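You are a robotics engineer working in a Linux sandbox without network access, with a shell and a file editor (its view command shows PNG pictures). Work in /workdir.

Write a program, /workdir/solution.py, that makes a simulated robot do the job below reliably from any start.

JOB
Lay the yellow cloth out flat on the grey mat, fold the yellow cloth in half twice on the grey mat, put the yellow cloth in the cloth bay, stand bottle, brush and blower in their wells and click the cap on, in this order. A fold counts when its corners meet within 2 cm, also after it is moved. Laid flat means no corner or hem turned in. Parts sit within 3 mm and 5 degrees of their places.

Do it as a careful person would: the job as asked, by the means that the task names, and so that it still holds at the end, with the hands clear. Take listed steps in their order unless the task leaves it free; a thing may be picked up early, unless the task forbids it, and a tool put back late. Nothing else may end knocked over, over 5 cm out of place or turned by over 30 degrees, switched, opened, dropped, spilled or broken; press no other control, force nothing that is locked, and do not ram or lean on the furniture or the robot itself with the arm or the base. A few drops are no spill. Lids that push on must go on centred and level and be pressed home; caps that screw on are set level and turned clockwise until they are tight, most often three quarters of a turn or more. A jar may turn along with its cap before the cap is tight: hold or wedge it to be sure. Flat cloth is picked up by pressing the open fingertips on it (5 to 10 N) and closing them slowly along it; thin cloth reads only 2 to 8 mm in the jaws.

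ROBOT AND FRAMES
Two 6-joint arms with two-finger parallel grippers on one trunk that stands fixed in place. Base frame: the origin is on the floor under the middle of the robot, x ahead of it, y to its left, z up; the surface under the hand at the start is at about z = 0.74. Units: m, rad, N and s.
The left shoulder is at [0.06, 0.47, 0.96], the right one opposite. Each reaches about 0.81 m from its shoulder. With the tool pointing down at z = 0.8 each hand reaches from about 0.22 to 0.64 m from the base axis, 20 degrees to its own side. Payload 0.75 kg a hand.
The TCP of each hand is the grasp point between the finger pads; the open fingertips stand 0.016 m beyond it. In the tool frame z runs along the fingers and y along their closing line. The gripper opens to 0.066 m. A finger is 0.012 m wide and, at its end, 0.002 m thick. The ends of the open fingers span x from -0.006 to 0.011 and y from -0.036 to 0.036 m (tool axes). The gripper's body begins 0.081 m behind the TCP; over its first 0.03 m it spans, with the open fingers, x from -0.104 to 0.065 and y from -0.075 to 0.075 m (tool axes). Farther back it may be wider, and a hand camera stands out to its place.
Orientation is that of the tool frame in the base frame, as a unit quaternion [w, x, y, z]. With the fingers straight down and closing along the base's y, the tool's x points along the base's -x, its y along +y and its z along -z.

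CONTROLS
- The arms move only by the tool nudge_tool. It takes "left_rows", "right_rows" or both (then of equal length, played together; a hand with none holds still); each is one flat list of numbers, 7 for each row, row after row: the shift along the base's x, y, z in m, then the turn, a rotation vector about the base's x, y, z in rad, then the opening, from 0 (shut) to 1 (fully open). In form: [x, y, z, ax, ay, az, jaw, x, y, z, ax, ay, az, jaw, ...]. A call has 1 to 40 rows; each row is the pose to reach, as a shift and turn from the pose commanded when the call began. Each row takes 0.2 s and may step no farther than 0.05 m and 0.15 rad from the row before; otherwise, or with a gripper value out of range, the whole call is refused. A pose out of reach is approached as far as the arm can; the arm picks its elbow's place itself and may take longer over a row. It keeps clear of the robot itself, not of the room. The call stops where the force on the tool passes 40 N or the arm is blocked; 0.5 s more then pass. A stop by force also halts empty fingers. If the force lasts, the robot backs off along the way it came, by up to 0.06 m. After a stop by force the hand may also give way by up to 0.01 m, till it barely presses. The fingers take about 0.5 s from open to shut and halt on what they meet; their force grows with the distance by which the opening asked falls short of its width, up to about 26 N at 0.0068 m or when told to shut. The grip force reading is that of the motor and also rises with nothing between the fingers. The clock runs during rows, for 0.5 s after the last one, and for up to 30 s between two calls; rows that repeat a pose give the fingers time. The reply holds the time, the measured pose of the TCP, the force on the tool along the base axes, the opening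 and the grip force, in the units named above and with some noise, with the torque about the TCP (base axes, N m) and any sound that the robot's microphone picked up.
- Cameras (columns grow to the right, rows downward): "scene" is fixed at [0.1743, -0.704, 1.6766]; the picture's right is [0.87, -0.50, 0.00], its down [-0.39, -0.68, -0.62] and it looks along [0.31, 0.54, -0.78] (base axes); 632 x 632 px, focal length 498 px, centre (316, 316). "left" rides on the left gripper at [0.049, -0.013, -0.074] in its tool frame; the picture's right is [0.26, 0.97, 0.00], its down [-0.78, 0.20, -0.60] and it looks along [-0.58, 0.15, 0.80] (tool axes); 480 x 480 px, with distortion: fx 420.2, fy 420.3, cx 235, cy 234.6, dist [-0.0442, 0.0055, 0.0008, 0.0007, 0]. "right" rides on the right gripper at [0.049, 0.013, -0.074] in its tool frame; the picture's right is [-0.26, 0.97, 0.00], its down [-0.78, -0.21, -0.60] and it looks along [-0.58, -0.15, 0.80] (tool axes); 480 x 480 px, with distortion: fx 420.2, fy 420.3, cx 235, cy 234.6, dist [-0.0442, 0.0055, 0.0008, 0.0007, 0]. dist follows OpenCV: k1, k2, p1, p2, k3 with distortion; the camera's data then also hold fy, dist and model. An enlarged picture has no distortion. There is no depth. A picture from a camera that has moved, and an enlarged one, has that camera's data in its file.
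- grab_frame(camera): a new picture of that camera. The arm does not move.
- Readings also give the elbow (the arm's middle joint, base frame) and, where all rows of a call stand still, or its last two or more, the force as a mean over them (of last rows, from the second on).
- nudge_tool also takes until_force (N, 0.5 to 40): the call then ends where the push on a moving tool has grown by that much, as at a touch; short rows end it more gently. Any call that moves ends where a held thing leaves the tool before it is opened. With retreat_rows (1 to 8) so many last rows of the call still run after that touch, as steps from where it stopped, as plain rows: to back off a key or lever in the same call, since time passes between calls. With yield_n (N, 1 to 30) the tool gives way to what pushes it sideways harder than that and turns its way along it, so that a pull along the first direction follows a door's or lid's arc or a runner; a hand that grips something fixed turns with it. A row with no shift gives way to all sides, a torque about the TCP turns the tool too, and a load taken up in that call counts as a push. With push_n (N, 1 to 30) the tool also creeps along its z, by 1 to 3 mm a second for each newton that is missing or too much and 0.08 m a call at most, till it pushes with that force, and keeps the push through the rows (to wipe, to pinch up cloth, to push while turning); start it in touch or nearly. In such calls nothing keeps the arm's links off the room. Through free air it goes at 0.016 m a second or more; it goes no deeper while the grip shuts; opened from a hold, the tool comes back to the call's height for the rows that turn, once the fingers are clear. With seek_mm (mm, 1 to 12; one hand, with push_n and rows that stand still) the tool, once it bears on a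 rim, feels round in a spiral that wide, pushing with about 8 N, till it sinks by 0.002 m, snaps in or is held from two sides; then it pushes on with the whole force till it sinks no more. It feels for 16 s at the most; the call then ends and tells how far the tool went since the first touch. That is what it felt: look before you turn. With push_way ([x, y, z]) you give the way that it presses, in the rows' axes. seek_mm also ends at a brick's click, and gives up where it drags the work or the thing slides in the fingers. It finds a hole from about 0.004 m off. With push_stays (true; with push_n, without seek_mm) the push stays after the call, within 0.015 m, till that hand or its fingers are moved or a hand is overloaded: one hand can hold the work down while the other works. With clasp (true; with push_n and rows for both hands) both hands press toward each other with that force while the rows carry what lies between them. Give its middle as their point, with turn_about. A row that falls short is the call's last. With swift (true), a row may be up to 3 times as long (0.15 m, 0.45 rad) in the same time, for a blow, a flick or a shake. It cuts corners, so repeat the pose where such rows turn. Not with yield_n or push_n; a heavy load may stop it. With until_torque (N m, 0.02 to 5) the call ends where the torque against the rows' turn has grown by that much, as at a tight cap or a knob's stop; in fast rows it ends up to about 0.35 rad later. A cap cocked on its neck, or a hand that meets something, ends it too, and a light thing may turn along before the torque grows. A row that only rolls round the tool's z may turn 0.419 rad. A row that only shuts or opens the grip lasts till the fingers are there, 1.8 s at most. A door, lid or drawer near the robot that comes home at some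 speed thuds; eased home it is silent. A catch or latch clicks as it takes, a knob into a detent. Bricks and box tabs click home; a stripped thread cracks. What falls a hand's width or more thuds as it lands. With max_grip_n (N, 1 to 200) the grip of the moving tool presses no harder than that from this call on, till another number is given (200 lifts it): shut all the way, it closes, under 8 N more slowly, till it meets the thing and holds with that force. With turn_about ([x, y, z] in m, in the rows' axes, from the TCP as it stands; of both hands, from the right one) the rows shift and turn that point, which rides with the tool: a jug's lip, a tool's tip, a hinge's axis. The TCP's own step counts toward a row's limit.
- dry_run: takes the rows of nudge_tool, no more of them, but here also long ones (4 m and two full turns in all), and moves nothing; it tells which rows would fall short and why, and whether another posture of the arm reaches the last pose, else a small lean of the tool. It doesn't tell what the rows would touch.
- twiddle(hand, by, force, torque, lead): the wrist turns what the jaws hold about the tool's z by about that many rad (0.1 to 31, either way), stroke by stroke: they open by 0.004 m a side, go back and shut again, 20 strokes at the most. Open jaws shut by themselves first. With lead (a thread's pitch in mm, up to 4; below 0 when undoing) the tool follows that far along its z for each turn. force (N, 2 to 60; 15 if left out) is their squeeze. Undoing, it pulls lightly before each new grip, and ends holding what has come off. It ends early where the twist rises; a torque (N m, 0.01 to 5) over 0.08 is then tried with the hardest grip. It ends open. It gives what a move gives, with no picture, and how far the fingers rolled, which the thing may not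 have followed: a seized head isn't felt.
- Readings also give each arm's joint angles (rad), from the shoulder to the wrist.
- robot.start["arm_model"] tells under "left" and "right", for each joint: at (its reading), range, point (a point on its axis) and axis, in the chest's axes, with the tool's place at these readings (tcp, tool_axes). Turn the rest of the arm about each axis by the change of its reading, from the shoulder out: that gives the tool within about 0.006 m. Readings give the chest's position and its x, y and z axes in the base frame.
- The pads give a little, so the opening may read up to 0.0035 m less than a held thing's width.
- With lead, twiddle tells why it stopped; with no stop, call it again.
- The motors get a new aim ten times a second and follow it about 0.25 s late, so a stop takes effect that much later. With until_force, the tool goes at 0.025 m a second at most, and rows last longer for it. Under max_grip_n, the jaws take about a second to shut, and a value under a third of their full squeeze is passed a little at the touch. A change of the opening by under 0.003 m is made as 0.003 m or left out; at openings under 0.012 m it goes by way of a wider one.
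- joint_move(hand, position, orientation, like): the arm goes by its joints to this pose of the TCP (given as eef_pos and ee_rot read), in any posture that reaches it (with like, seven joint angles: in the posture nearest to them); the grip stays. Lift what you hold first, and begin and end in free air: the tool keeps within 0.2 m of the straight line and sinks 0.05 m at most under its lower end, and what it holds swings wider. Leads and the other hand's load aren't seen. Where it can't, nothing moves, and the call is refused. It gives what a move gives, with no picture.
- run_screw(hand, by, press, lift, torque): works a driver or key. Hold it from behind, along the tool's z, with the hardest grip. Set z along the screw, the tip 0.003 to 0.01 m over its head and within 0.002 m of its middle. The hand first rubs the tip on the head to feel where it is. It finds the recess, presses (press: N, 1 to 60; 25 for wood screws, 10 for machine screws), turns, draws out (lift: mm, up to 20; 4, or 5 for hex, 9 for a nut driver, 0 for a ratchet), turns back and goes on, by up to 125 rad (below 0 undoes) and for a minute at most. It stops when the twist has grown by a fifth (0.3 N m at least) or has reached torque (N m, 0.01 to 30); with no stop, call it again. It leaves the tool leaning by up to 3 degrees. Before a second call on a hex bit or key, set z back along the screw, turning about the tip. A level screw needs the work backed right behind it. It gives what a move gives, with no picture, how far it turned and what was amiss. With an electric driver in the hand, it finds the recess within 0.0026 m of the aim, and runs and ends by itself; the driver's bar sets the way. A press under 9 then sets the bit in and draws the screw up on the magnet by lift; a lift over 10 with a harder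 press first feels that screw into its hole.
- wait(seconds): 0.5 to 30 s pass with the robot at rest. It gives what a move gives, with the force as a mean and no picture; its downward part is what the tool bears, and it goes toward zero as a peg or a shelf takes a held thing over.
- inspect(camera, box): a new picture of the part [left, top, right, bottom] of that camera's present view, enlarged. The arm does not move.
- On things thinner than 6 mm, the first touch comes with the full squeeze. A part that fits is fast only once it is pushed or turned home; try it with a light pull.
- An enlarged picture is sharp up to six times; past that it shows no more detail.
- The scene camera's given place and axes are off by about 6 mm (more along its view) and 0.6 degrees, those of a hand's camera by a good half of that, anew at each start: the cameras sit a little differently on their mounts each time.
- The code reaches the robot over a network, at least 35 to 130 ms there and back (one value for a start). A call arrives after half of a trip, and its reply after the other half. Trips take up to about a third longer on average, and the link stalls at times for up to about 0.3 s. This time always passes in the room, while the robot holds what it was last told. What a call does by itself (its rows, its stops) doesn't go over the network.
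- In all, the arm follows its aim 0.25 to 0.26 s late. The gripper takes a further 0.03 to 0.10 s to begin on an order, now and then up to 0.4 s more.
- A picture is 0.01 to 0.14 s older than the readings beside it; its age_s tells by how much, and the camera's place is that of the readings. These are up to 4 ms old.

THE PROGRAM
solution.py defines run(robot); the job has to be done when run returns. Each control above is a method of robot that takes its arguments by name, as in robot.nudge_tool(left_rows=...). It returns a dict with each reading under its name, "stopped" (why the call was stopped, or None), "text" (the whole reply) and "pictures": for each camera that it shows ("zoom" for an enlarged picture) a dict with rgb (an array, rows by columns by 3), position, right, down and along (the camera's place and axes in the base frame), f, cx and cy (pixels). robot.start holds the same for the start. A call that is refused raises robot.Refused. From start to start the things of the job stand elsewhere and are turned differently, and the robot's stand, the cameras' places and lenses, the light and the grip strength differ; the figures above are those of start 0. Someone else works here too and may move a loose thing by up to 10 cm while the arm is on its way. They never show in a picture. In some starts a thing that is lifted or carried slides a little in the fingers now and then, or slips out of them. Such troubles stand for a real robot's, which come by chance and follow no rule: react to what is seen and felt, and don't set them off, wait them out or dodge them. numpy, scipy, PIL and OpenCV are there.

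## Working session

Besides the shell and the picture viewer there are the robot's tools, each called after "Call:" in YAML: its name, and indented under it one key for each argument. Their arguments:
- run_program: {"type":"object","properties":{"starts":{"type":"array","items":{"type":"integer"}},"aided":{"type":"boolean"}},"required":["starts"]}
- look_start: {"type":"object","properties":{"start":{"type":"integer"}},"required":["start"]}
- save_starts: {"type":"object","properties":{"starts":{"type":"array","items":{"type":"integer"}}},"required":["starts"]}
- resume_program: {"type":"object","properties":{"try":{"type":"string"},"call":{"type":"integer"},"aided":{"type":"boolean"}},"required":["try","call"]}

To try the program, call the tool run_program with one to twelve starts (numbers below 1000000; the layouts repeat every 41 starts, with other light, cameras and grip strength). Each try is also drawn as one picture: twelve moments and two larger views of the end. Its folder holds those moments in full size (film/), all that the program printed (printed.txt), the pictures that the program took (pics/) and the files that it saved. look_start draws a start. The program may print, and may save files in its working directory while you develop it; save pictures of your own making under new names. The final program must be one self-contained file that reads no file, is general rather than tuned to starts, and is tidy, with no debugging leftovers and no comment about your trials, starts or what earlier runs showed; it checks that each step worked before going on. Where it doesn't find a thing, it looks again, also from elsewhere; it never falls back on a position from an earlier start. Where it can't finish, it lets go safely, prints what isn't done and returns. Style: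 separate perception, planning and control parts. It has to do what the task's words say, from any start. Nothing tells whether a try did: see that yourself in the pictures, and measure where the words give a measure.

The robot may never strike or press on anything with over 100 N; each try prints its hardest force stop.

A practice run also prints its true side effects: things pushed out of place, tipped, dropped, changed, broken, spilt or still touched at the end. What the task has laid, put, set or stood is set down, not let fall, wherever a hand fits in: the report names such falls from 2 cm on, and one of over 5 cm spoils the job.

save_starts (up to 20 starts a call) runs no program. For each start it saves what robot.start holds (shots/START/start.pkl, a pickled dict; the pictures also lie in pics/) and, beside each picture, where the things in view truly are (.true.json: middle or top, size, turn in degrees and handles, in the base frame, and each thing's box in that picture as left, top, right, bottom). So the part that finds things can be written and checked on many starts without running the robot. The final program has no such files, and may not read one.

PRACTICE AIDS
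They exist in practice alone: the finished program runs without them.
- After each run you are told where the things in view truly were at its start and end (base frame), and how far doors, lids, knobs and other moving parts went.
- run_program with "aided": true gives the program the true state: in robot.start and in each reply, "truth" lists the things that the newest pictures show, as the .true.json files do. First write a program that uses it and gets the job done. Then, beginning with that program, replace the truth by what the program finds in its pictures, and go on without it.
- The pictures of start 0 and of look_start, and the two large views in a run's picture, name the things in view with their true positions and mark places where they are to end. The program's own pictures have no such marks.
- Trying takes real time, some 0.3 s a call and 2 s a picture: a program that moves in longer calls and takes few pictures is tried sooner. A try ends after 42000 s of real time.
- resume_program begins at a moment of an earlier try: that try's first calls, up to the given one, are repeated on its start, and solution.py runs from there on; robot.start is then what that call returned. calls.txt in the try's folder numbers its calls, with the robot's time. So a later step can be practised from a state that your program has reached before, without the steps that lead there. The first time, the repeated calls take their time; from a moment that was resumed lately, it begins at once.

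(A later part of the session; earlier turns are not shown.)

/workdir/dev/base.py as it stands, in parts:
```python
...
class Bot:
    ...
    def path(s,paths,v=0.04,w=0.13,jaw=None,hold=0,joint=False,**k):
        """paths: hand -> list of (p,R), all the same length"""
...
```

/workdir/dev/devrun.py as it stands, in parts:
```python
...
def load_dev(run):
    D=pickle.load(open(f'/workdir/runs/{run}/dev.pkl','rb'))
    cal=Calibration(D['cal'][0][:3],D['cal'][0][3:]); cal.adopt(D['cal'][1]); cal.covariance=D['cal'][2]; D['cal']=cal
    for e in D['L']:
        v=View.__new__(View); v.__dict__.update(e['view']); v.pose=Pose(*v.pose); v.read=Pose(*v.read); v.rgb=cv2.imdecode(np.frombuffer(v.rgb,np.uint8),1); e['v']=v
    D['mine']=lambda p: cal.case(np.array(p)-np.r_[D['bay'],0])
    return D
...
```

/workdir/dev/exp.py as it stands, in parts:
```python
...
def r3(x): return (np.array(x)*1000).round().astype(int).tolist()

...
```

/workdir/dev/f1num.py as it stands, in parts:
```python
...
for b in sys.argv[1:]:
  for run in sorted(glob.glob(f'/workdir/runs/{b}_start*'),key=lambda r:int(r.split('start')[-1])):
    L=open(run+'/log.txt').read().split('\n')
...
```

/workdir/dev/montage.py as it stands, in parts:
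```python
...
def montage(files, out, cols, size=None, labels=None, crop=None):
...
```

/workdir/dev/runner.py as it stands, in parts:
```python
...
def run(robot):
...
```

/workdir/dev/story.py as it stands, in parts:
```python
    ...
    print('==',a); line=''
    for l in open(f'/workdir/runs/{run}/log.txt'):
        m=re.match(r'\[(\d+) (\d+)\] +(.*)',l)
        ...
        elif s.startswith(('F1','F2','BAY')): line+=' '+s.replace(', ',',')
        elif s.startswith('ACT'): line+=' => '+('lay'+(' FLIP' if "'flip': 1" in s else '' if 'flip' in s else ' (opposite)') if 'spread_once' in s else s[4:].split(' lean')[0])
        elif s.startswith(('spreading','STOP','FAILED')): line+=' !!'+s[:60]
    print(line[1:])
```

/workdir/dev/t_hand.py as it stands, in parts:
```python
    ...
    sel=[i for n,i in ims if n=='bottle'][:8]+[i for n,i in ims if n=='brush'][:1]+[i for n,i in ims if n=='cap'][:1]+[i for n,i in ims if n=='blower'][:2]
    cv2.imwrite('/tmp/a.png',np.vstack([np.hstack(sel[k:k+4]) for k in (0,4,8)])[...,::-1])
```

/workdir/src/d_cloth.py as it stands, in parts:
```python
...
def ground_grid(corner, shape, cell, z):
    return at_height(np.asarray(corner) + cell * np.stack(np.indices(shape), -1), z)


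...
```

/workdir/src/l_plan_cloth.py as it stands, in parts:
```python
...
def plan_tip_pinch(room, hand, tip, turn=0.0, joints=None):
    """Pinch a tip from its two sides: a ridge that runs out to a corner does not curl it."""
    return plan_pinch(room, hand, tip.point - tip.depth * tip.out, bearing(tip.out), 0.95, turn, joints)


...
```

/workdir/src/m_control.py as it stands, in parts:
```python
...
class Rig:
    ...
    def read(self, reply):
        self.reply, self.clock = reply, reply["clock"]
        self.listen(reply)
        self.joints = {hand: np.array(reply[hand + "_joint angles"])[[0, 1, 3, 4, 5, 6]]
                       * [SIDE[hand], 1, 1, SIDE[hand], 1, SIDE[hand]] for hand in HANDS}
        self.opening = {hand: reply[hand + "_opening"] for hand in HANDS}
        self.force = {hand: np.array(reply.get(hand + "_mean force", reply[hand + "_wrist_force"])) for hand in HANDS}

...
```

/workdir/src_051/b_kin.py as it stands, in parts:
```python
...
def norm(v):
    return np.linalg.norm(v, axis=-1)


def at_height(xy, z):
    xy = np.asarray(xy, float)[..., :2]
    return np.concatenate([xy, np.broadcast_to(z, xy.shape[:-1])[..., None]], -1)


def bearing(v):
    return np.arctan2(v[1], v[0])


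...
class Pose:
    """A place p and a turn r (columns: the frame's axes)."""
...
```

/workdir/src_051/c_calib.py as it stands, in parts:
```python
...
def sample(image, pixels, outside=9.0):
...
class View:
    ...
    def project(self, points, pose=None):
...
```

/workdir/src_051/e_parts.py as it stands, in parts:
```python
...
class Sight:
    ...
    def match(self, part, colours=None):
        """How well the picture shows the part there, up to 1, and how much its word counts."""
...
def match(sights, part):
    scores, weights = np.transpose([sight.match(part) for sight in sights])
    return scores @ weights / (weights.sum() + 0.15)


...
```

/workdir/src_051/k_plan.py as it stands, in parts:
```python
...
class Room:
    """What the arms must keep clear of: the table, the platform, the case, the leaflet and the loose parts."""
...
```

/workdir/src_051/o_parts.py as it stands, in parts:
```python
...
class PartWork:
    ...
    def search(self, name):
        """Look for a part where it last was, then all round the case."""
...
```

```bash
cd /workdir; cat > dev/first2.py <<'E'
import sys,re,glob,subprocess
for b in sys.argv[1:]:
  for p in sorted(glob.glob(f'/workdir/runs/{b}_start*'),key=lambda p:int(p.split('start')[1])):
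    a=p.split('/')[-1].replace('_start','_'); s=subprocess.run(['python','/workdir/dev/story.py',a],capture_output=True,text=True).stdout.split('\n')[1:]
    log=open(p+'/log.txt').read(); m=re.search(r'FLAT after (\d+)',log); t1=int(re.search(r'\[\d+ (\d+)\] FLAT',log)[1]) if m else 9999
    out=[]
    for l in s:
        m2=re.match(r' *(\d+): A([\d.]+)',l)
        if not m2 or int(m2[1])>=t1: continue
        pin=re.findall(r'pinch ((?:[lr]\d@\d+/[\d.]+ ?)+)',l); pin=re.sub(r'@(\d+)/[\d.]+ ?',lambda m:'' if int(m[1])<45 else '?',pin[-1]) if pin else ''
        act='F' if 'FLIP' in l else 'O' if 'opposite' in l else 'L' if '=> lay' in l else 'd' if 'draw' in l else 'u' if 'unskew' in l else '!' if 'FAILED' in l or 'spreading' in l else ''
        out.append((m2[2][1:] if m2[2]<'1' else '1')+':'+pin+act if pin or act in '!' else act)
    print(a,m[1] if m else '-',' '.join(out[:16]))
E
python dev/first2.py 047 048 049 050 051 052 | cut -c1-170
```

```text
047_1 - .26:l0 O .35:l2r0O .47:l3r0 .49:r0 .44:r0l2O .52:l3r0 .48:l2r0?O .49:l3r0?L .75:
047_3 128 .25:l0 .32:r0 .37:r0l3L d
047_6 - .28:l0 O .44:l3r0L d .99: d .99: d .99: d .99: d .99:l3r0L .84:
047_9 201 .24:l0 O .34:l3r0L d .98: d .99: d
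047_15 - .18:l0 O .35:l3r0L .67:l2r1 .31:r3 .11: .21:r0 .12: .15:r3 .13:r0l2? .19:r0 .28: .23:l2? .22:l2r0F .38:
047_17 231 .20:l0 .35:r0 .49:r0l2O .51:l3r0L d d d u
047_21 - .24:l0 .37:r0 .39:r0l2O .49:l2r3L d .98: d .99: d .99: d .99: d .99:l2r3L d 1:
047_23 - .23:l1 O .41:l2r0O .38:l3r0L d d .98: d .98: d .98: d .99: .99:l3r0L d .99:
047_25 - .21: .20:l0 O .25:l2?r0O .43:l3r0L d .97: d .98: d .98: d .98: d .98:l2r1F d
047_27 171 .20:l0 .27:r0 .33:r0l3L .49:l3r0L d
047_33 - .20:l0 O .37:l3r0L d .99: d 1: d 1: d 1: d 1:l3r0 .28:l0r1L .78:
047_39 250 .24:l2r0O .42:l3r0L d .99: d 1: d d
048_0 260 .21:l0 .27:r0 .43:r0l3L .83:! .83:l2r1F d .92: .91: d
048_2 288 .23:l0 .32:r0 .38:r0l3L d .92: .97: .87:l3r0L d .99: d u
048_4 - .22:l0 .33:r0 .36:r0l1L .62:l3r0L .62:! .63:l2?r1! .24:r2! .24:r2 .07:! .20:! .20:r3 .10:! .15:r2 .09:! .15:
048_5 - .23:l0 .30:r0 .35:r0l3L .75:l2r1?F .31:r3 .02:! .28:r0? .11:! .23:r3 .08:! .21:r1? .12:! .12:
048_7 - .28:l0 .41:r0 .45:r0l2O .45:l3r0L .81:l2r1F .66:l2r1L .63:l3r0F d .86: .85: .82:
048_8 - .26:l0 .32:r0 .42:r0l3L .68:l3r0L d .99: .90:l3r0L d .98: .90:l3r0L d .99: .90:
048_10 125 .20:l1 .39:r0 .46:r0l3L d
048_11 - .22:l0 .50:r0 .59:r0?l3L .66:l3r2F d .92: .90: .80:l0r1F d .94: .92: .82:
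048_12 262 .25:! .24:l0 .37:r0 .44:r0l3L d .84:l3r0L d u u
048_13 223 .21:l0 .29:r0 .33:r0l3L d .89: d .97: .97: d
048_14 - .21:l0 .38:r0 .48:r0l3L d .94: d .98: d u d d d .98:l3r0L d .99:l3?r0? .51:
048_16 - .19:l2 .27:r2 .45:r2l1L .61:l0r3F .69:! .70:l1r2F d .97: .99: .93: d u .96:l1?r2? .50: .26:r2? .26:
049_0 - .21:l0 .32:r0 .43:r0l3F .91:l2r1L .97: .97: .96:l3r0F .90:l2r1L .96: .96:l3r0F 1:l2r1L .97:l3?r0? .51: .27:
049_2 - .23:l0 .30:r0 .42:r0l3F .58:l3r2L .79:l2r1F .81: .80:l3r0L d u d d 1:l3r0F .92:! .92:! .92:l3?r0? .55:
049_4 - .22:l0 .33:r0 .37:r0l3F .60:l2r1L .86: .88:l3r0F .86:l2r1L .96: .96: .96: .96:l3r0F .89: .89: .91:l3?r0? .55:
049_5 - .23:l0 .30:r0 .38:r0l3F .84: .82:l2r1L .96: .96: .92:l3r0F .91:l2r1L d d 1:l2?r1? .49:!
049_7 - .28:l0 .40:r0 .43:r0l3F .80:l2r1L .73:l2r3! .41:l2 .32:r2 .29:r2l0F .34:l1?r2F .51:l0r3L .86: .95:!
049_8 - .25:l0 .31:r0 .37:r0l1F .90:l2r1L .95: .97: .93:l3r0F .86:l2r1L .95: .97:l3r0F .87: .85: .85:l2r1L .94:l2?r0? .49: .29:
049_10 - .22:l0 .42:r0 .48:r0l3F .77:r2 .35:r2l0O .35:l0r1?F .28:r2 .36:r2l0O .40:l0r1F .76:l3r2L d .97:l3?r1? .48: .25:
049_11 - .22:l0 .40:r0 .49:r0l3F .56:l2r1L .89: d .93:l3r0F .87: .82: .84:l3r0L .76:l2r1F .81: .81: .80:
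049_12 359 .24:l0 .37:r0 .45:r0l3F .80:l2r1L .83: .83:l2r3F .80: .84:l1r0L d d u
049_13 - .21:l0 .33:r0 .40:r0l3F .90: .90: .91:l2r1! .73:l2r1F .89:l3r0L .95: .94: .88:l2r1F .90:l3r0L .97:l3?r1? .49: .27:r2? .27:
049_14 - .21:l0 .28:r0 .35:r0l3F .90: .90:l2r1L .95: .97: .94:l3r0F .87: .91:l2r1L .92: d .98: d d .99:l3r0F
049_16 - .20:l1 .33:r0 .42:r0l3F .61:r2 .40:r2l0O .37:l0r1?F .67:
050_3 27 u
051_18 - .23:l3 .40:r3 .43:r3l0F .65:r2 .30:r2l0O .29:l3?r2F .45:l3r2L d d .97:l3r2F .86:l0r1L d
051_19 208 .20:l0 .24:r0 .28:r0l3F .83:l2r1L d u u
051_20 254 .22:l0 .24:r0 .27:r0l3F .83:l2r1L d u d d u
051_22 - .20:r2 .37:r2l0O .49:l1 .45:r1 .44:l3r2F .76:l0r1 .32: .33:l0?r3F .47:r0 .31:r0l1?F
051_24 198 .19:l0 .39:r0 .53:r0l3F .83: .83:l2r1L d d
051_26 282 .20:l0 .32:r0 .43:r0l3F .91:l2r1L d u d d u d d
051_28 - .23:l1 .57:r1 .58:r1l0F .79:l3r2 .41:l3 .39:r3 .47:r3l1L .43:l2?r3F .43:l0r3L .80:l1r2 .22:r3? .38:r3l1F
051_29 188 .21:l0 .32:r0 .46:r0l3F 1: .99:l2r1L d u
051_30 263 .23:l0 .35:r0 .43:r0l3F .83:l2r1L d d d u d d
051_31 224 .20:l0 .26:r0 .40:r0l3F .88: .87:l2r1L d u d d
051_32 248 .19:l2 .40:r2 .63:r2l1O .54:l3r2F .79:l0r1L d d u
051_34 262 .22:l2 .43:r2 .42:r2l0O .39:l0r3? .44:l3r2F .74:l0r1L d
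052_0 195 .21:l0 .33:r0 .42:r0l3F .99:! .99:l2r1L d u
052_1 207 .26:l0 .31:r0 .37:r0l3F .95:l2r1L d u d
052_2 460 .23:l0 .31:r0 .36:r0l3F .91:l2r1L d d d 1:l2r1F .91:l3r0L .75:l2r1F .94:l3r0L d d d d
052_3 186 .25:l0 .30:r0 .33:r0l3F .88:l2r1L d u
052_7 252 .28:l0 .51:r0 .56:r0l3F .94:l2r1L d d d d u
052_9 242 .24:l0 .34:r0 .42:r0l3F .87:l2r1L d d d u
052_16 444 .19:l2 .28:r2 .54:r2l0O .54:l3r2F .87:l0r1L d d d u d .99:l3r2F .89:l0r1L d d
052_17 - .20:l0 .37:r0 .45:r0l2! .34:l2 .30:r2 .20:r2l1F .23:r0 .49:r0l2O .37:l1?r0! .38:l2?r0O .42:l3r0F .54:r2 .37:r2l0O .37:l3r2F .53:r2 .39:r2l0O
052_22 - .20:r2 .40:r2l0O .52:r2 .46:r2l0O .45:r2 .47:r2l0O .43:l0r3?F .63:l0r1L .64:l3r2F .66:l0r1L .53:r2 .36:r2l0O .42:r2 .40:r2l0O .45:l0r3?F .67:l0r1L
052_27 342 .20:l2 .31:r2 .48:r2l0O .38:l0r3F .97:l0r1L d d d d u
052_29 250 .20:l0 .34:r0 .47:r0l3F .90:l2r1L d u d d u
052_33 186 .20:l0 .37:r0 .48:r0l3F .99:! .99:l2r1L d u
```

```bash
cd /workdir/dev; cat > heap3.py <<'E'
import sys; sys.path.insert(0,'/workdir/dev')
from devrun import *
seen={}
for p in sorted(glob.glob('/workdir/runs/04[789]_start*')+glob.glob('/workdir/runs/05[12]_start*')): seen[int(p.split('start')[1])]=p.split('/')[-1]
T=[];N=[]
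for s,run in sorted(seen.items()):
    D=load_dev(run); cal=D['cal']; room=Room(cal); room.leaflet,room.leaflet_half=Pose(*D['leaflet']),LEAFLET_HALF+.02
    e=[e for e in D['events'] if e['kind']=='outline'][0]; C=e['C']; out=[]
    for t in e['tips']:
        t=Tip(*t); k=norm((C-t.point)[:,:2]).argmin(); dd=norm((C-t.point)[:,:2]).min(); pl=plan_tip_pinch(room,'left',t)
        if t.score>.15 or (k==0 and dd<.02): out.append('%s%s s%.1f b%.0f c%s'%(k,'' if dd<.02 else '?',t.score,np.degrees(bearing(t.point-e['centre'])),pl and round(pl[1],1)))
    print(run[:3],s,'c0',r3(C[0,:2]),'b%.0f'%np.degrees(bearing(C[0]-e['centre'])),'|',' | '.join(out))
    V=[x['v'] for x in D['L'] if x['n']<=e['n'] and x['v'].camera=='left'][-1]
    g=ground_grid(e['centre'][:2]-.16,(320,320),.001,TABLE+.008); img=sample(V.rgb,V.project(g),0)[::-1,::-1].copy()
    for k,c in enumerate(C):
        u=(319-(c[:2]-e['centre'][:2]+.16)*1000).astype(int); cv2.putText(img,str(k),(int(u[1])-4,int(u[0])+5),0,.6,(255,0,0),2)
    T.append(img); N.append(str(s))
montage(T,'/tmp/a.png',8,240,N)
E
python heap3.py | sed 's/, /,/g'
```

```text
052 0 c0 [403,211] b145 | 2 s1.0 b-74 c0.5 | 2? s0.7 b-32 c0.4 | 3 s0.9 b80 c0.2 | 0 s1.0 b145 c0.1 | 1? s1.0 b178 c0.1
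052 1 c0 [436,293] b-179 | 0 s1.0 b-179 c0.1 | 1? s0.4 b-114 c0.2 | 2 s1.0 b-57 c0.3 | 3? s0.4 b37 c0.5 | 3 s0.6 b121 c0.2
052 2 c0 [411,202] b142 | 2 s0.3 b-85 c0.7 | 0 s1.0 b141 c0.0 | 1? s0.6 b173 c0.2
052 3 c0 [447,339] b151 | 1 s1.0 b-162 c0.3 | 2? s0.2 b-103 c0.3 | 2? s0.2 b-66 c0.5 | 2? s0.5 b-37 c0.3 | 3? s0.8 b47 c0.0 | 3? s0.2 b72 c0.4 | 0 s1.0 b150 c0.0 | 1? s0.5 b-173 c0.0
049 4 c0 [420,337] b153 | 2? s0.4 b-94 c0.3 | 2 s1.0 b-82 c0.1 | 0 s1.0 b152 c0.0 | 1? s1.0 b-168 c0.1
049 5 c0 [454,256] b161 | 1? s1.0 b-166 c0.2 | 2? s0.7 b-69 c2.0 | 2? s0.6 b-2 c0.6 | 3 s0.8 b90 c0.3 | 0 s1.0 b159 c0.1
047 6 c0 [431,317] b-176 | 0 s1.0 b-175 c0.1 | 1 s0.5 b-142 c0.4 | 2? s0.3 b-39 c0.4
052 7 c0 [458,363] b178 | 0 s1.0 b177 c0.1 | 0? s0.2 b-170 c0.1 | 1? s1.0 b-155 c0.2 | 2? s0.3 b-85 c0.6 | 2 s0.8 b-68 c0.3 | 2? s0.5 b-44 c0.6 | 3? s0.5 b31 c0.4
049 8 c0 [475,258] b145 | 2? s0.5 b-80 c2.5 | 3 s1.0 b93 c0.1 | 0 s1.0 b143 c0.1
052 9 c0 [437,319] b150 | 2? s0.5 b-93 c1.3 | 2 s0.5 b-77 c2.4 | 3? s1.0 b29 c0.3 | 0 s1.0 b147 c0.0
049 10 c0 [376,328] b147 | 2 s1.0 b-100 c0.4 | 3? s1.0 b50 c0.1 | 0 s1.0 b144 c0.0
049 11 c0 [476,271] b169 | 1? s0.2 b-116 c0.3 | 2 s1.0 b-55 c0.8 | 0 s1.0 b168 c0.0
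049 12 c0 [408,277] b144 | 1 s0.3 b-174 c0.3 | 2? s0.2 b-63 c0.2 | 3 s0.5 b65 c0.3 | 0 s1.0 b142 c0.0
049 13 c0 [400,248] b148 | 1 s1.0 b-163 c0.4 | 2? s0.7 b-44 c0.3 | 3 s0.9 b88 c0.1 | 0 s1.0 b148 c0.0
049 14 c0 [363,206] b177 | 1 s0.8 b-136 c0.4 | 2 s1.0 b-21 c0.3 | 3 s0.9 b121 c0.1 | 0 s1.0 b178 c0.2
047 15 c0 [372,247] b164 | 1? s0.4 b-160 c0.2 | 2 s1.0 b-59 c0.1 | 3? s1.0 b60 c0.3 | 3 s0.9 b98 c0.2 | 0 s1.0 b165 c0.0
052 16 c0 [315,220] b155 | 2 s1.0 b-68 c0.1 | 2? s0.9 b-21 c0.1 | 3 s1.0 b95 c0.1 | 0 s1.0 b155 c0.1 | 1? s0.7 b-172 c0.2
052 17 c0 [394,209] b163 | 0 s1.0 b162 c0.1 | 1? s0.4 b-157 c0.2 | 1? s0.3 b-126 c0.2 | 2 s1.0 b-52 c0.5 | 3? s0.8 b53 c0.3 | 3 s0.4 b119 c0.1
051 18 c0 [459,221] b-175 | 0 s1.0 b-175 c0.2 | 1? s0.5 b-142 c0.2 | 1 s1.0 b-129 c0.3 | 2 s0.3 b-15 c0.7 | 2? s0.5 b44 c0.3 | 3 s1.0 b122 c0.1
051 19 c0 [397,249] b148 | 1 s0.8 b-141 c0.4 | 2 s1.0 b-50 c0.2 | 2? s0.2 b-42 c0.9 | 2? s0.4 b-3 c0.1 | 3 s0.8 b94 c0.2 | 0 s1.0 b149 c0.0 | 0? s0.2 b178 c0.1
051 20 c0 [498,241] b153 | 2? s0.5 b-74 c2.0 | 2? s0.2 b-25 cNone | 3 s0.8 b111 c0.1 | 0 s1.0 b152 c0.0 | 1? s0.7 b-175 c0.2
047 21 c0 [442,282] b165 | 1 s0.6 b-169 c0.2 | 2 s1.0 b-70 c0.5 | 0 s1.0 b164 c0.0
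052 22 c0 [376,208] b135 | 2 s1.0 b-94 c0.4 | 2? s0.2 b-36 c0.1 | 3 s1.0 b79 c0.1 | 0 s1.0 b135 c0.0 | 1 s0.8 b172 c0.1
047 23 c0 [430,235] b-175 | 0? s0.5 b-166 c0.3 | 1? s0.5 b-150 c0.2 | 3? s0.4 b51 c0.2 | 3 s0.6 b121 c0.1 | 0? s0.8 b-176 c0.1
051 24 c0 [350,259] b-180 | 0 s1.0 b180 c0.2 | 1 s1.0 b-141 c0.4 | 2 s0.9 b-25 c0.1 | 3 s0.9 b117 c0.1
047 25 c0 [392,267] b166 | 0 s1.0 b167 c0.1 | 1? s0.8 b-160 c0.2 | 2? s0.7 b-59 c0.4 | 2 s0.6 b-43 c0.2 | 3? s1.0 b37 c0.0 | 3 s1.0 b102 c0.2
051 26 c0 [358,142] b171 | 0 s1.0 b171 c0.2 | 2? s1.0 b-28 c0.4 | 3 s0.9 b110 c0.0
052 27 c0 [314,194] b154 | 0 s1.0 b154 c0.1 | 2 s1.0 b-51 c0.1 | 3 s0.6 b82 c0.2
051 28 c0 [422,262] b154 | 1? s0.2 b-118 c0.3 | 2? s0.2 b-100 c0.2 | 2 s1.0 b-64 c0.5 | 3 s0.7 b85 c0.3 | 0? s0.6 b150 c0.1 | 1? s0.2 b169 c0.2 | 1? s1.0 b-179 c0.1
052 29 c0 [410,222] b168 | 1 s0.9 b-139 c0.4 | 2 s1.0 b-66 c0.6 | 2? s0.7 b-17 c0.2 | 3? s0.2 b50 c0.3 | 3 s0.2 b112 c0.1 | 0 s1.0 b167 c0.1
051 30 c0 [437,210] b150 | 1 s0.9 b-169 c0.4 | 2? s1.0 b-76 c2.0 | 3? s0.8 b58 c0.6 | 3 s0.9 b90 c0.1 | 0 s1.0 b150 c0.1 | 1? s0.6 b179 c0.0
051 31 c0 [417,143] b165 | 1? s1.0 b-158 c0.2 | 2? s0.6 b-43 cNone | 0 s1.0 b165 c0.1
051 32 c0 [309,259] b154 | 2 s1.0 b-70 c0.0 | 3 s1.0 b84 c0.2 | 0 s1.0 b153 c0.1
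052 33 c0 [447,217] b171 | 0 s1.0 b171 c0.2 | 1? s0.6 b-155 c0.2 | 2? s0.8 b-42 cNone
051 34 c0 [342,374] b147 | 2 s1.0 b-86 c0.1 | 2? s0.4 b-54 c0.0 | 3? s0.6 b40 c0.2 | 3 s0.3 b88 c0.2 | 0 s1.0 b144 c0.1
047 39 c0 [334,123] b175 | 0 s1.0 b175 c0.2 | 2? s0.2 b-64 c1.7 | 2? s0.3 b-43 c0.4 | 3 s1.0 b96 c0.2 | 3? s0.3 b109 c0.1
```

View /tmp/a.png

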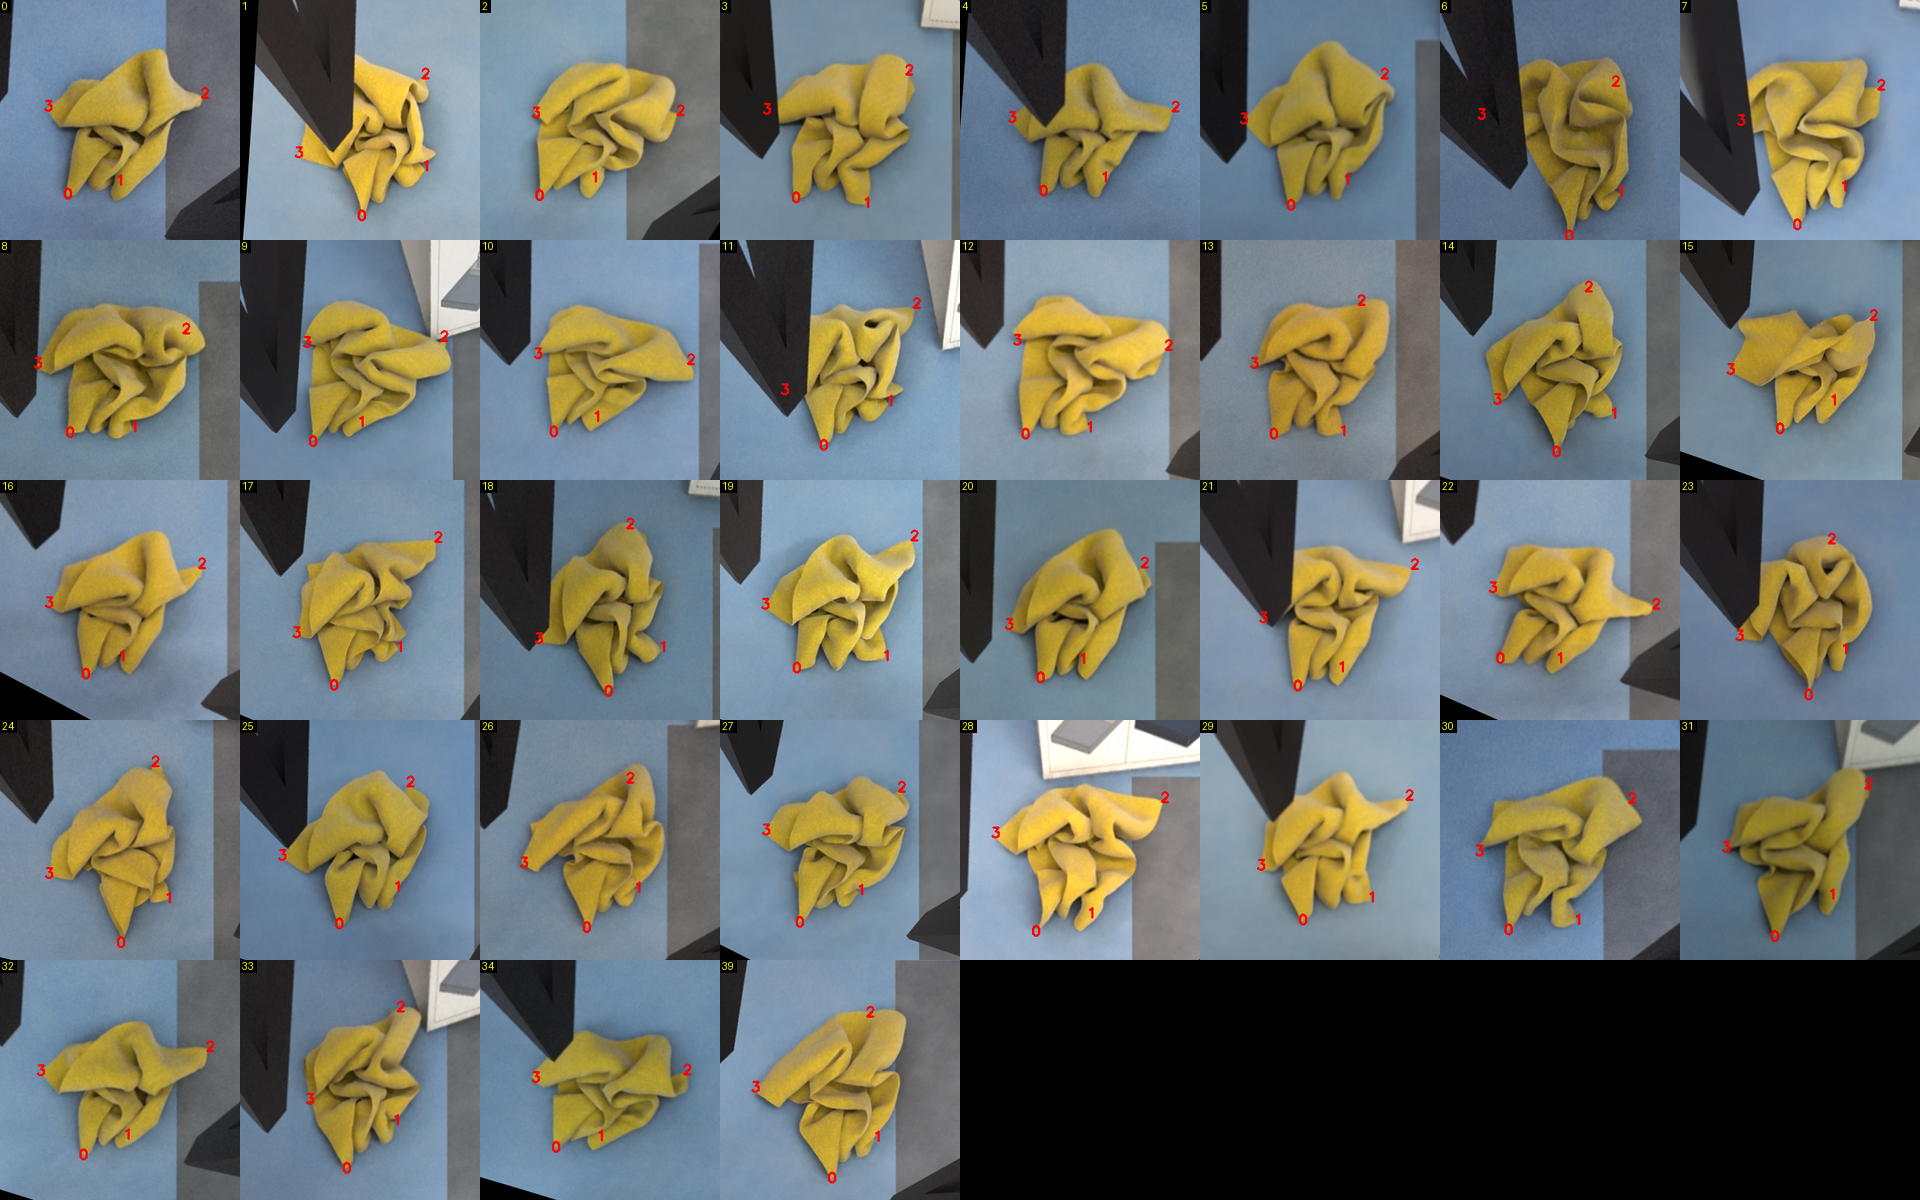

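```bash
cd /workdir/dev; cat > heap4.py <<'E'
import sys,re; sys.path.insert(0,'/workdir/dev')
from devrun import *
T=[];N=[]
for p in sorted(glob.glob('/workdir/runs/049_start*')+glob.glob('/workdir/runs/05[12]_start*')):
    run=p.split('/')[-1]; log=open(p+'/log.txt').read()
    m=re.search(r"\[(\d+) \d+\] carried \{'r': \((\d), \d+, (\[.*?\])",log)
    if not m or m[2]!='0': continue
    D=load_dev(run); e=[e for e in D['events'] if e['kind']=='outline' and e['n']>int(m[1])][0]; C=e['C']; held=at_height(np.array(eval(m[3]))/1000,TABLE); out=[]
    pick=re.search(r"pinched \{'r'.*?'l': \((\d), (\d+)",log)
    for t in e['tips']:
        t=Tip(*t); k=norm((C-t.point)[:,:2]).argmin(); dd=norm((C-t.point)[:,:2]).min()
        if t.score>.1 and norm(t.point-held)>.13: out.append('%s%s s%.1f d%d b%.0f'%(k,'' if dd<.025 else '?',t.score,1000*norm(t.point-held),np.degrees(bearing(t.point-held))))
    print(run.replace('start',''),'->',pick[1],pick[2],'|',' | '.join(out))
    V=[x['v'] for x in D['L'] if x['n']<=e['n'] and x['v'].camera=='left'][-1]; c=held+.19*LEFTWARD+.03*AHEAD
    g=ground_grid(c[:2]-.2,(400,400),.001,TABLE+.005); img=sample(V.rgb,V.project(g),0)[::-1,::-1].copy()
    for k,x in enumerate(C):
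        u=(399-(x[:2]-c[:2]+.2)*1000).astype(int); cv2.putText(img,str(k),(int(u[1])-4,int(u[0])+5),0,.8,(255,0,0),2)
    T.append(img); N.append(run.replace('start',''))
montage(T,'/tmp/a.png',7,260,N)
E
python heap4.py | cut -c1-190
```

```text
049_0 -> 3 23 | 2 s0.2 d179 b42 | 3 s0.7 d244 b98
049_10 -> 3 21 | 2 s0.9 d300 b47 | 2 s0.9 d303 b51 | 3 s0.7 d235 b108
049_11 -> 3 27 | 2 s1.0 d299 b51 | 3 s0.8 d152 b113
049_12 -> 3 21 | 2 s0.5 d257 b50 | 3 s0.7 d243 b103
049_13 -> 3 22 | 2? s0.8 d271 b50 | 3 s0.8 d263 b100
049_14 -> 3 28 | 3 s0.8 d172 b119 | 2 s0.3 d285 b66
049_16 -> 3 21 | 3 s0.8 d242 b107
049_2 -> 3 25 | 3 s0.7 d225 b99
049_4 -> 3 12 | 2? s0.3 d230 b50 | 2 s1.0 d265 b51 | 3 s0.8 d179 b111
049_5 -> 3 19 | 2 s1.0 d297 b54 | 3 s0.8 d201 b104
049_7 -> 3 7 | 3 s0.1 d213 b106
049_8 -> 1 17 | 2? s1.0 d299 b43 | 3 s0.8 d142 b107
051_19 -> 3 22 | 2 s0.9 d227 b50 | 3 s1.0 d185 b121
051_20 -> 3 26 | 2 s1.0 d249 b47 | 3? s0.3 d146 b101
051_24 -> 3 22 | 2 s1.0 d359 b64 | 3 s1.0 d249 b121
051_26 -> 3 22 | 2 s0.4 d280 b42 | 3 s0.9 d254 b91
051_29 -> 3 23 | 2 s1.0 d270 b40 | 3 s0.8 d256 b102
051_30 -> 3 23 | 2? s0.8 d261 b32 | 2 s0.2 d276 b38 | 3 s1.0 d252 b90
051_31 -> 3 21 | 2? s0.4 d249 b33 | 3 s0.8 d255 b89
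052_0 -> 3 24 | 2 s0.3 d185 b41 | 3 s0.8 d250 b99
052_1 -> 3 17 | 2 s1.0 d282 b63 | 3 s1.0 d180 b117
052_17 -> 2 13 | 2 s1.0 d271 b43
052_2 -> 3 9 | 2? s0.3 d166 b33 | 3 s0.4 d234 b95
052_29 -> 3 24 | 2 s1.0 d275 b43 | 3 s1.0 d254 b104
052_3 -> 3 24 | 2 s0.6 d271 b68 | 3 s0.8 d171 b116
052_33 -> 3 22 | 2? s0.3 d315 b50 | 3 s0.8 d255 b96
052_7 -> 3 7 | 2 s1.0 d353 b58
052_9 -> 3 25 | 2? s0.9 d275 b47 | 3 s1.0 d266 b99
```

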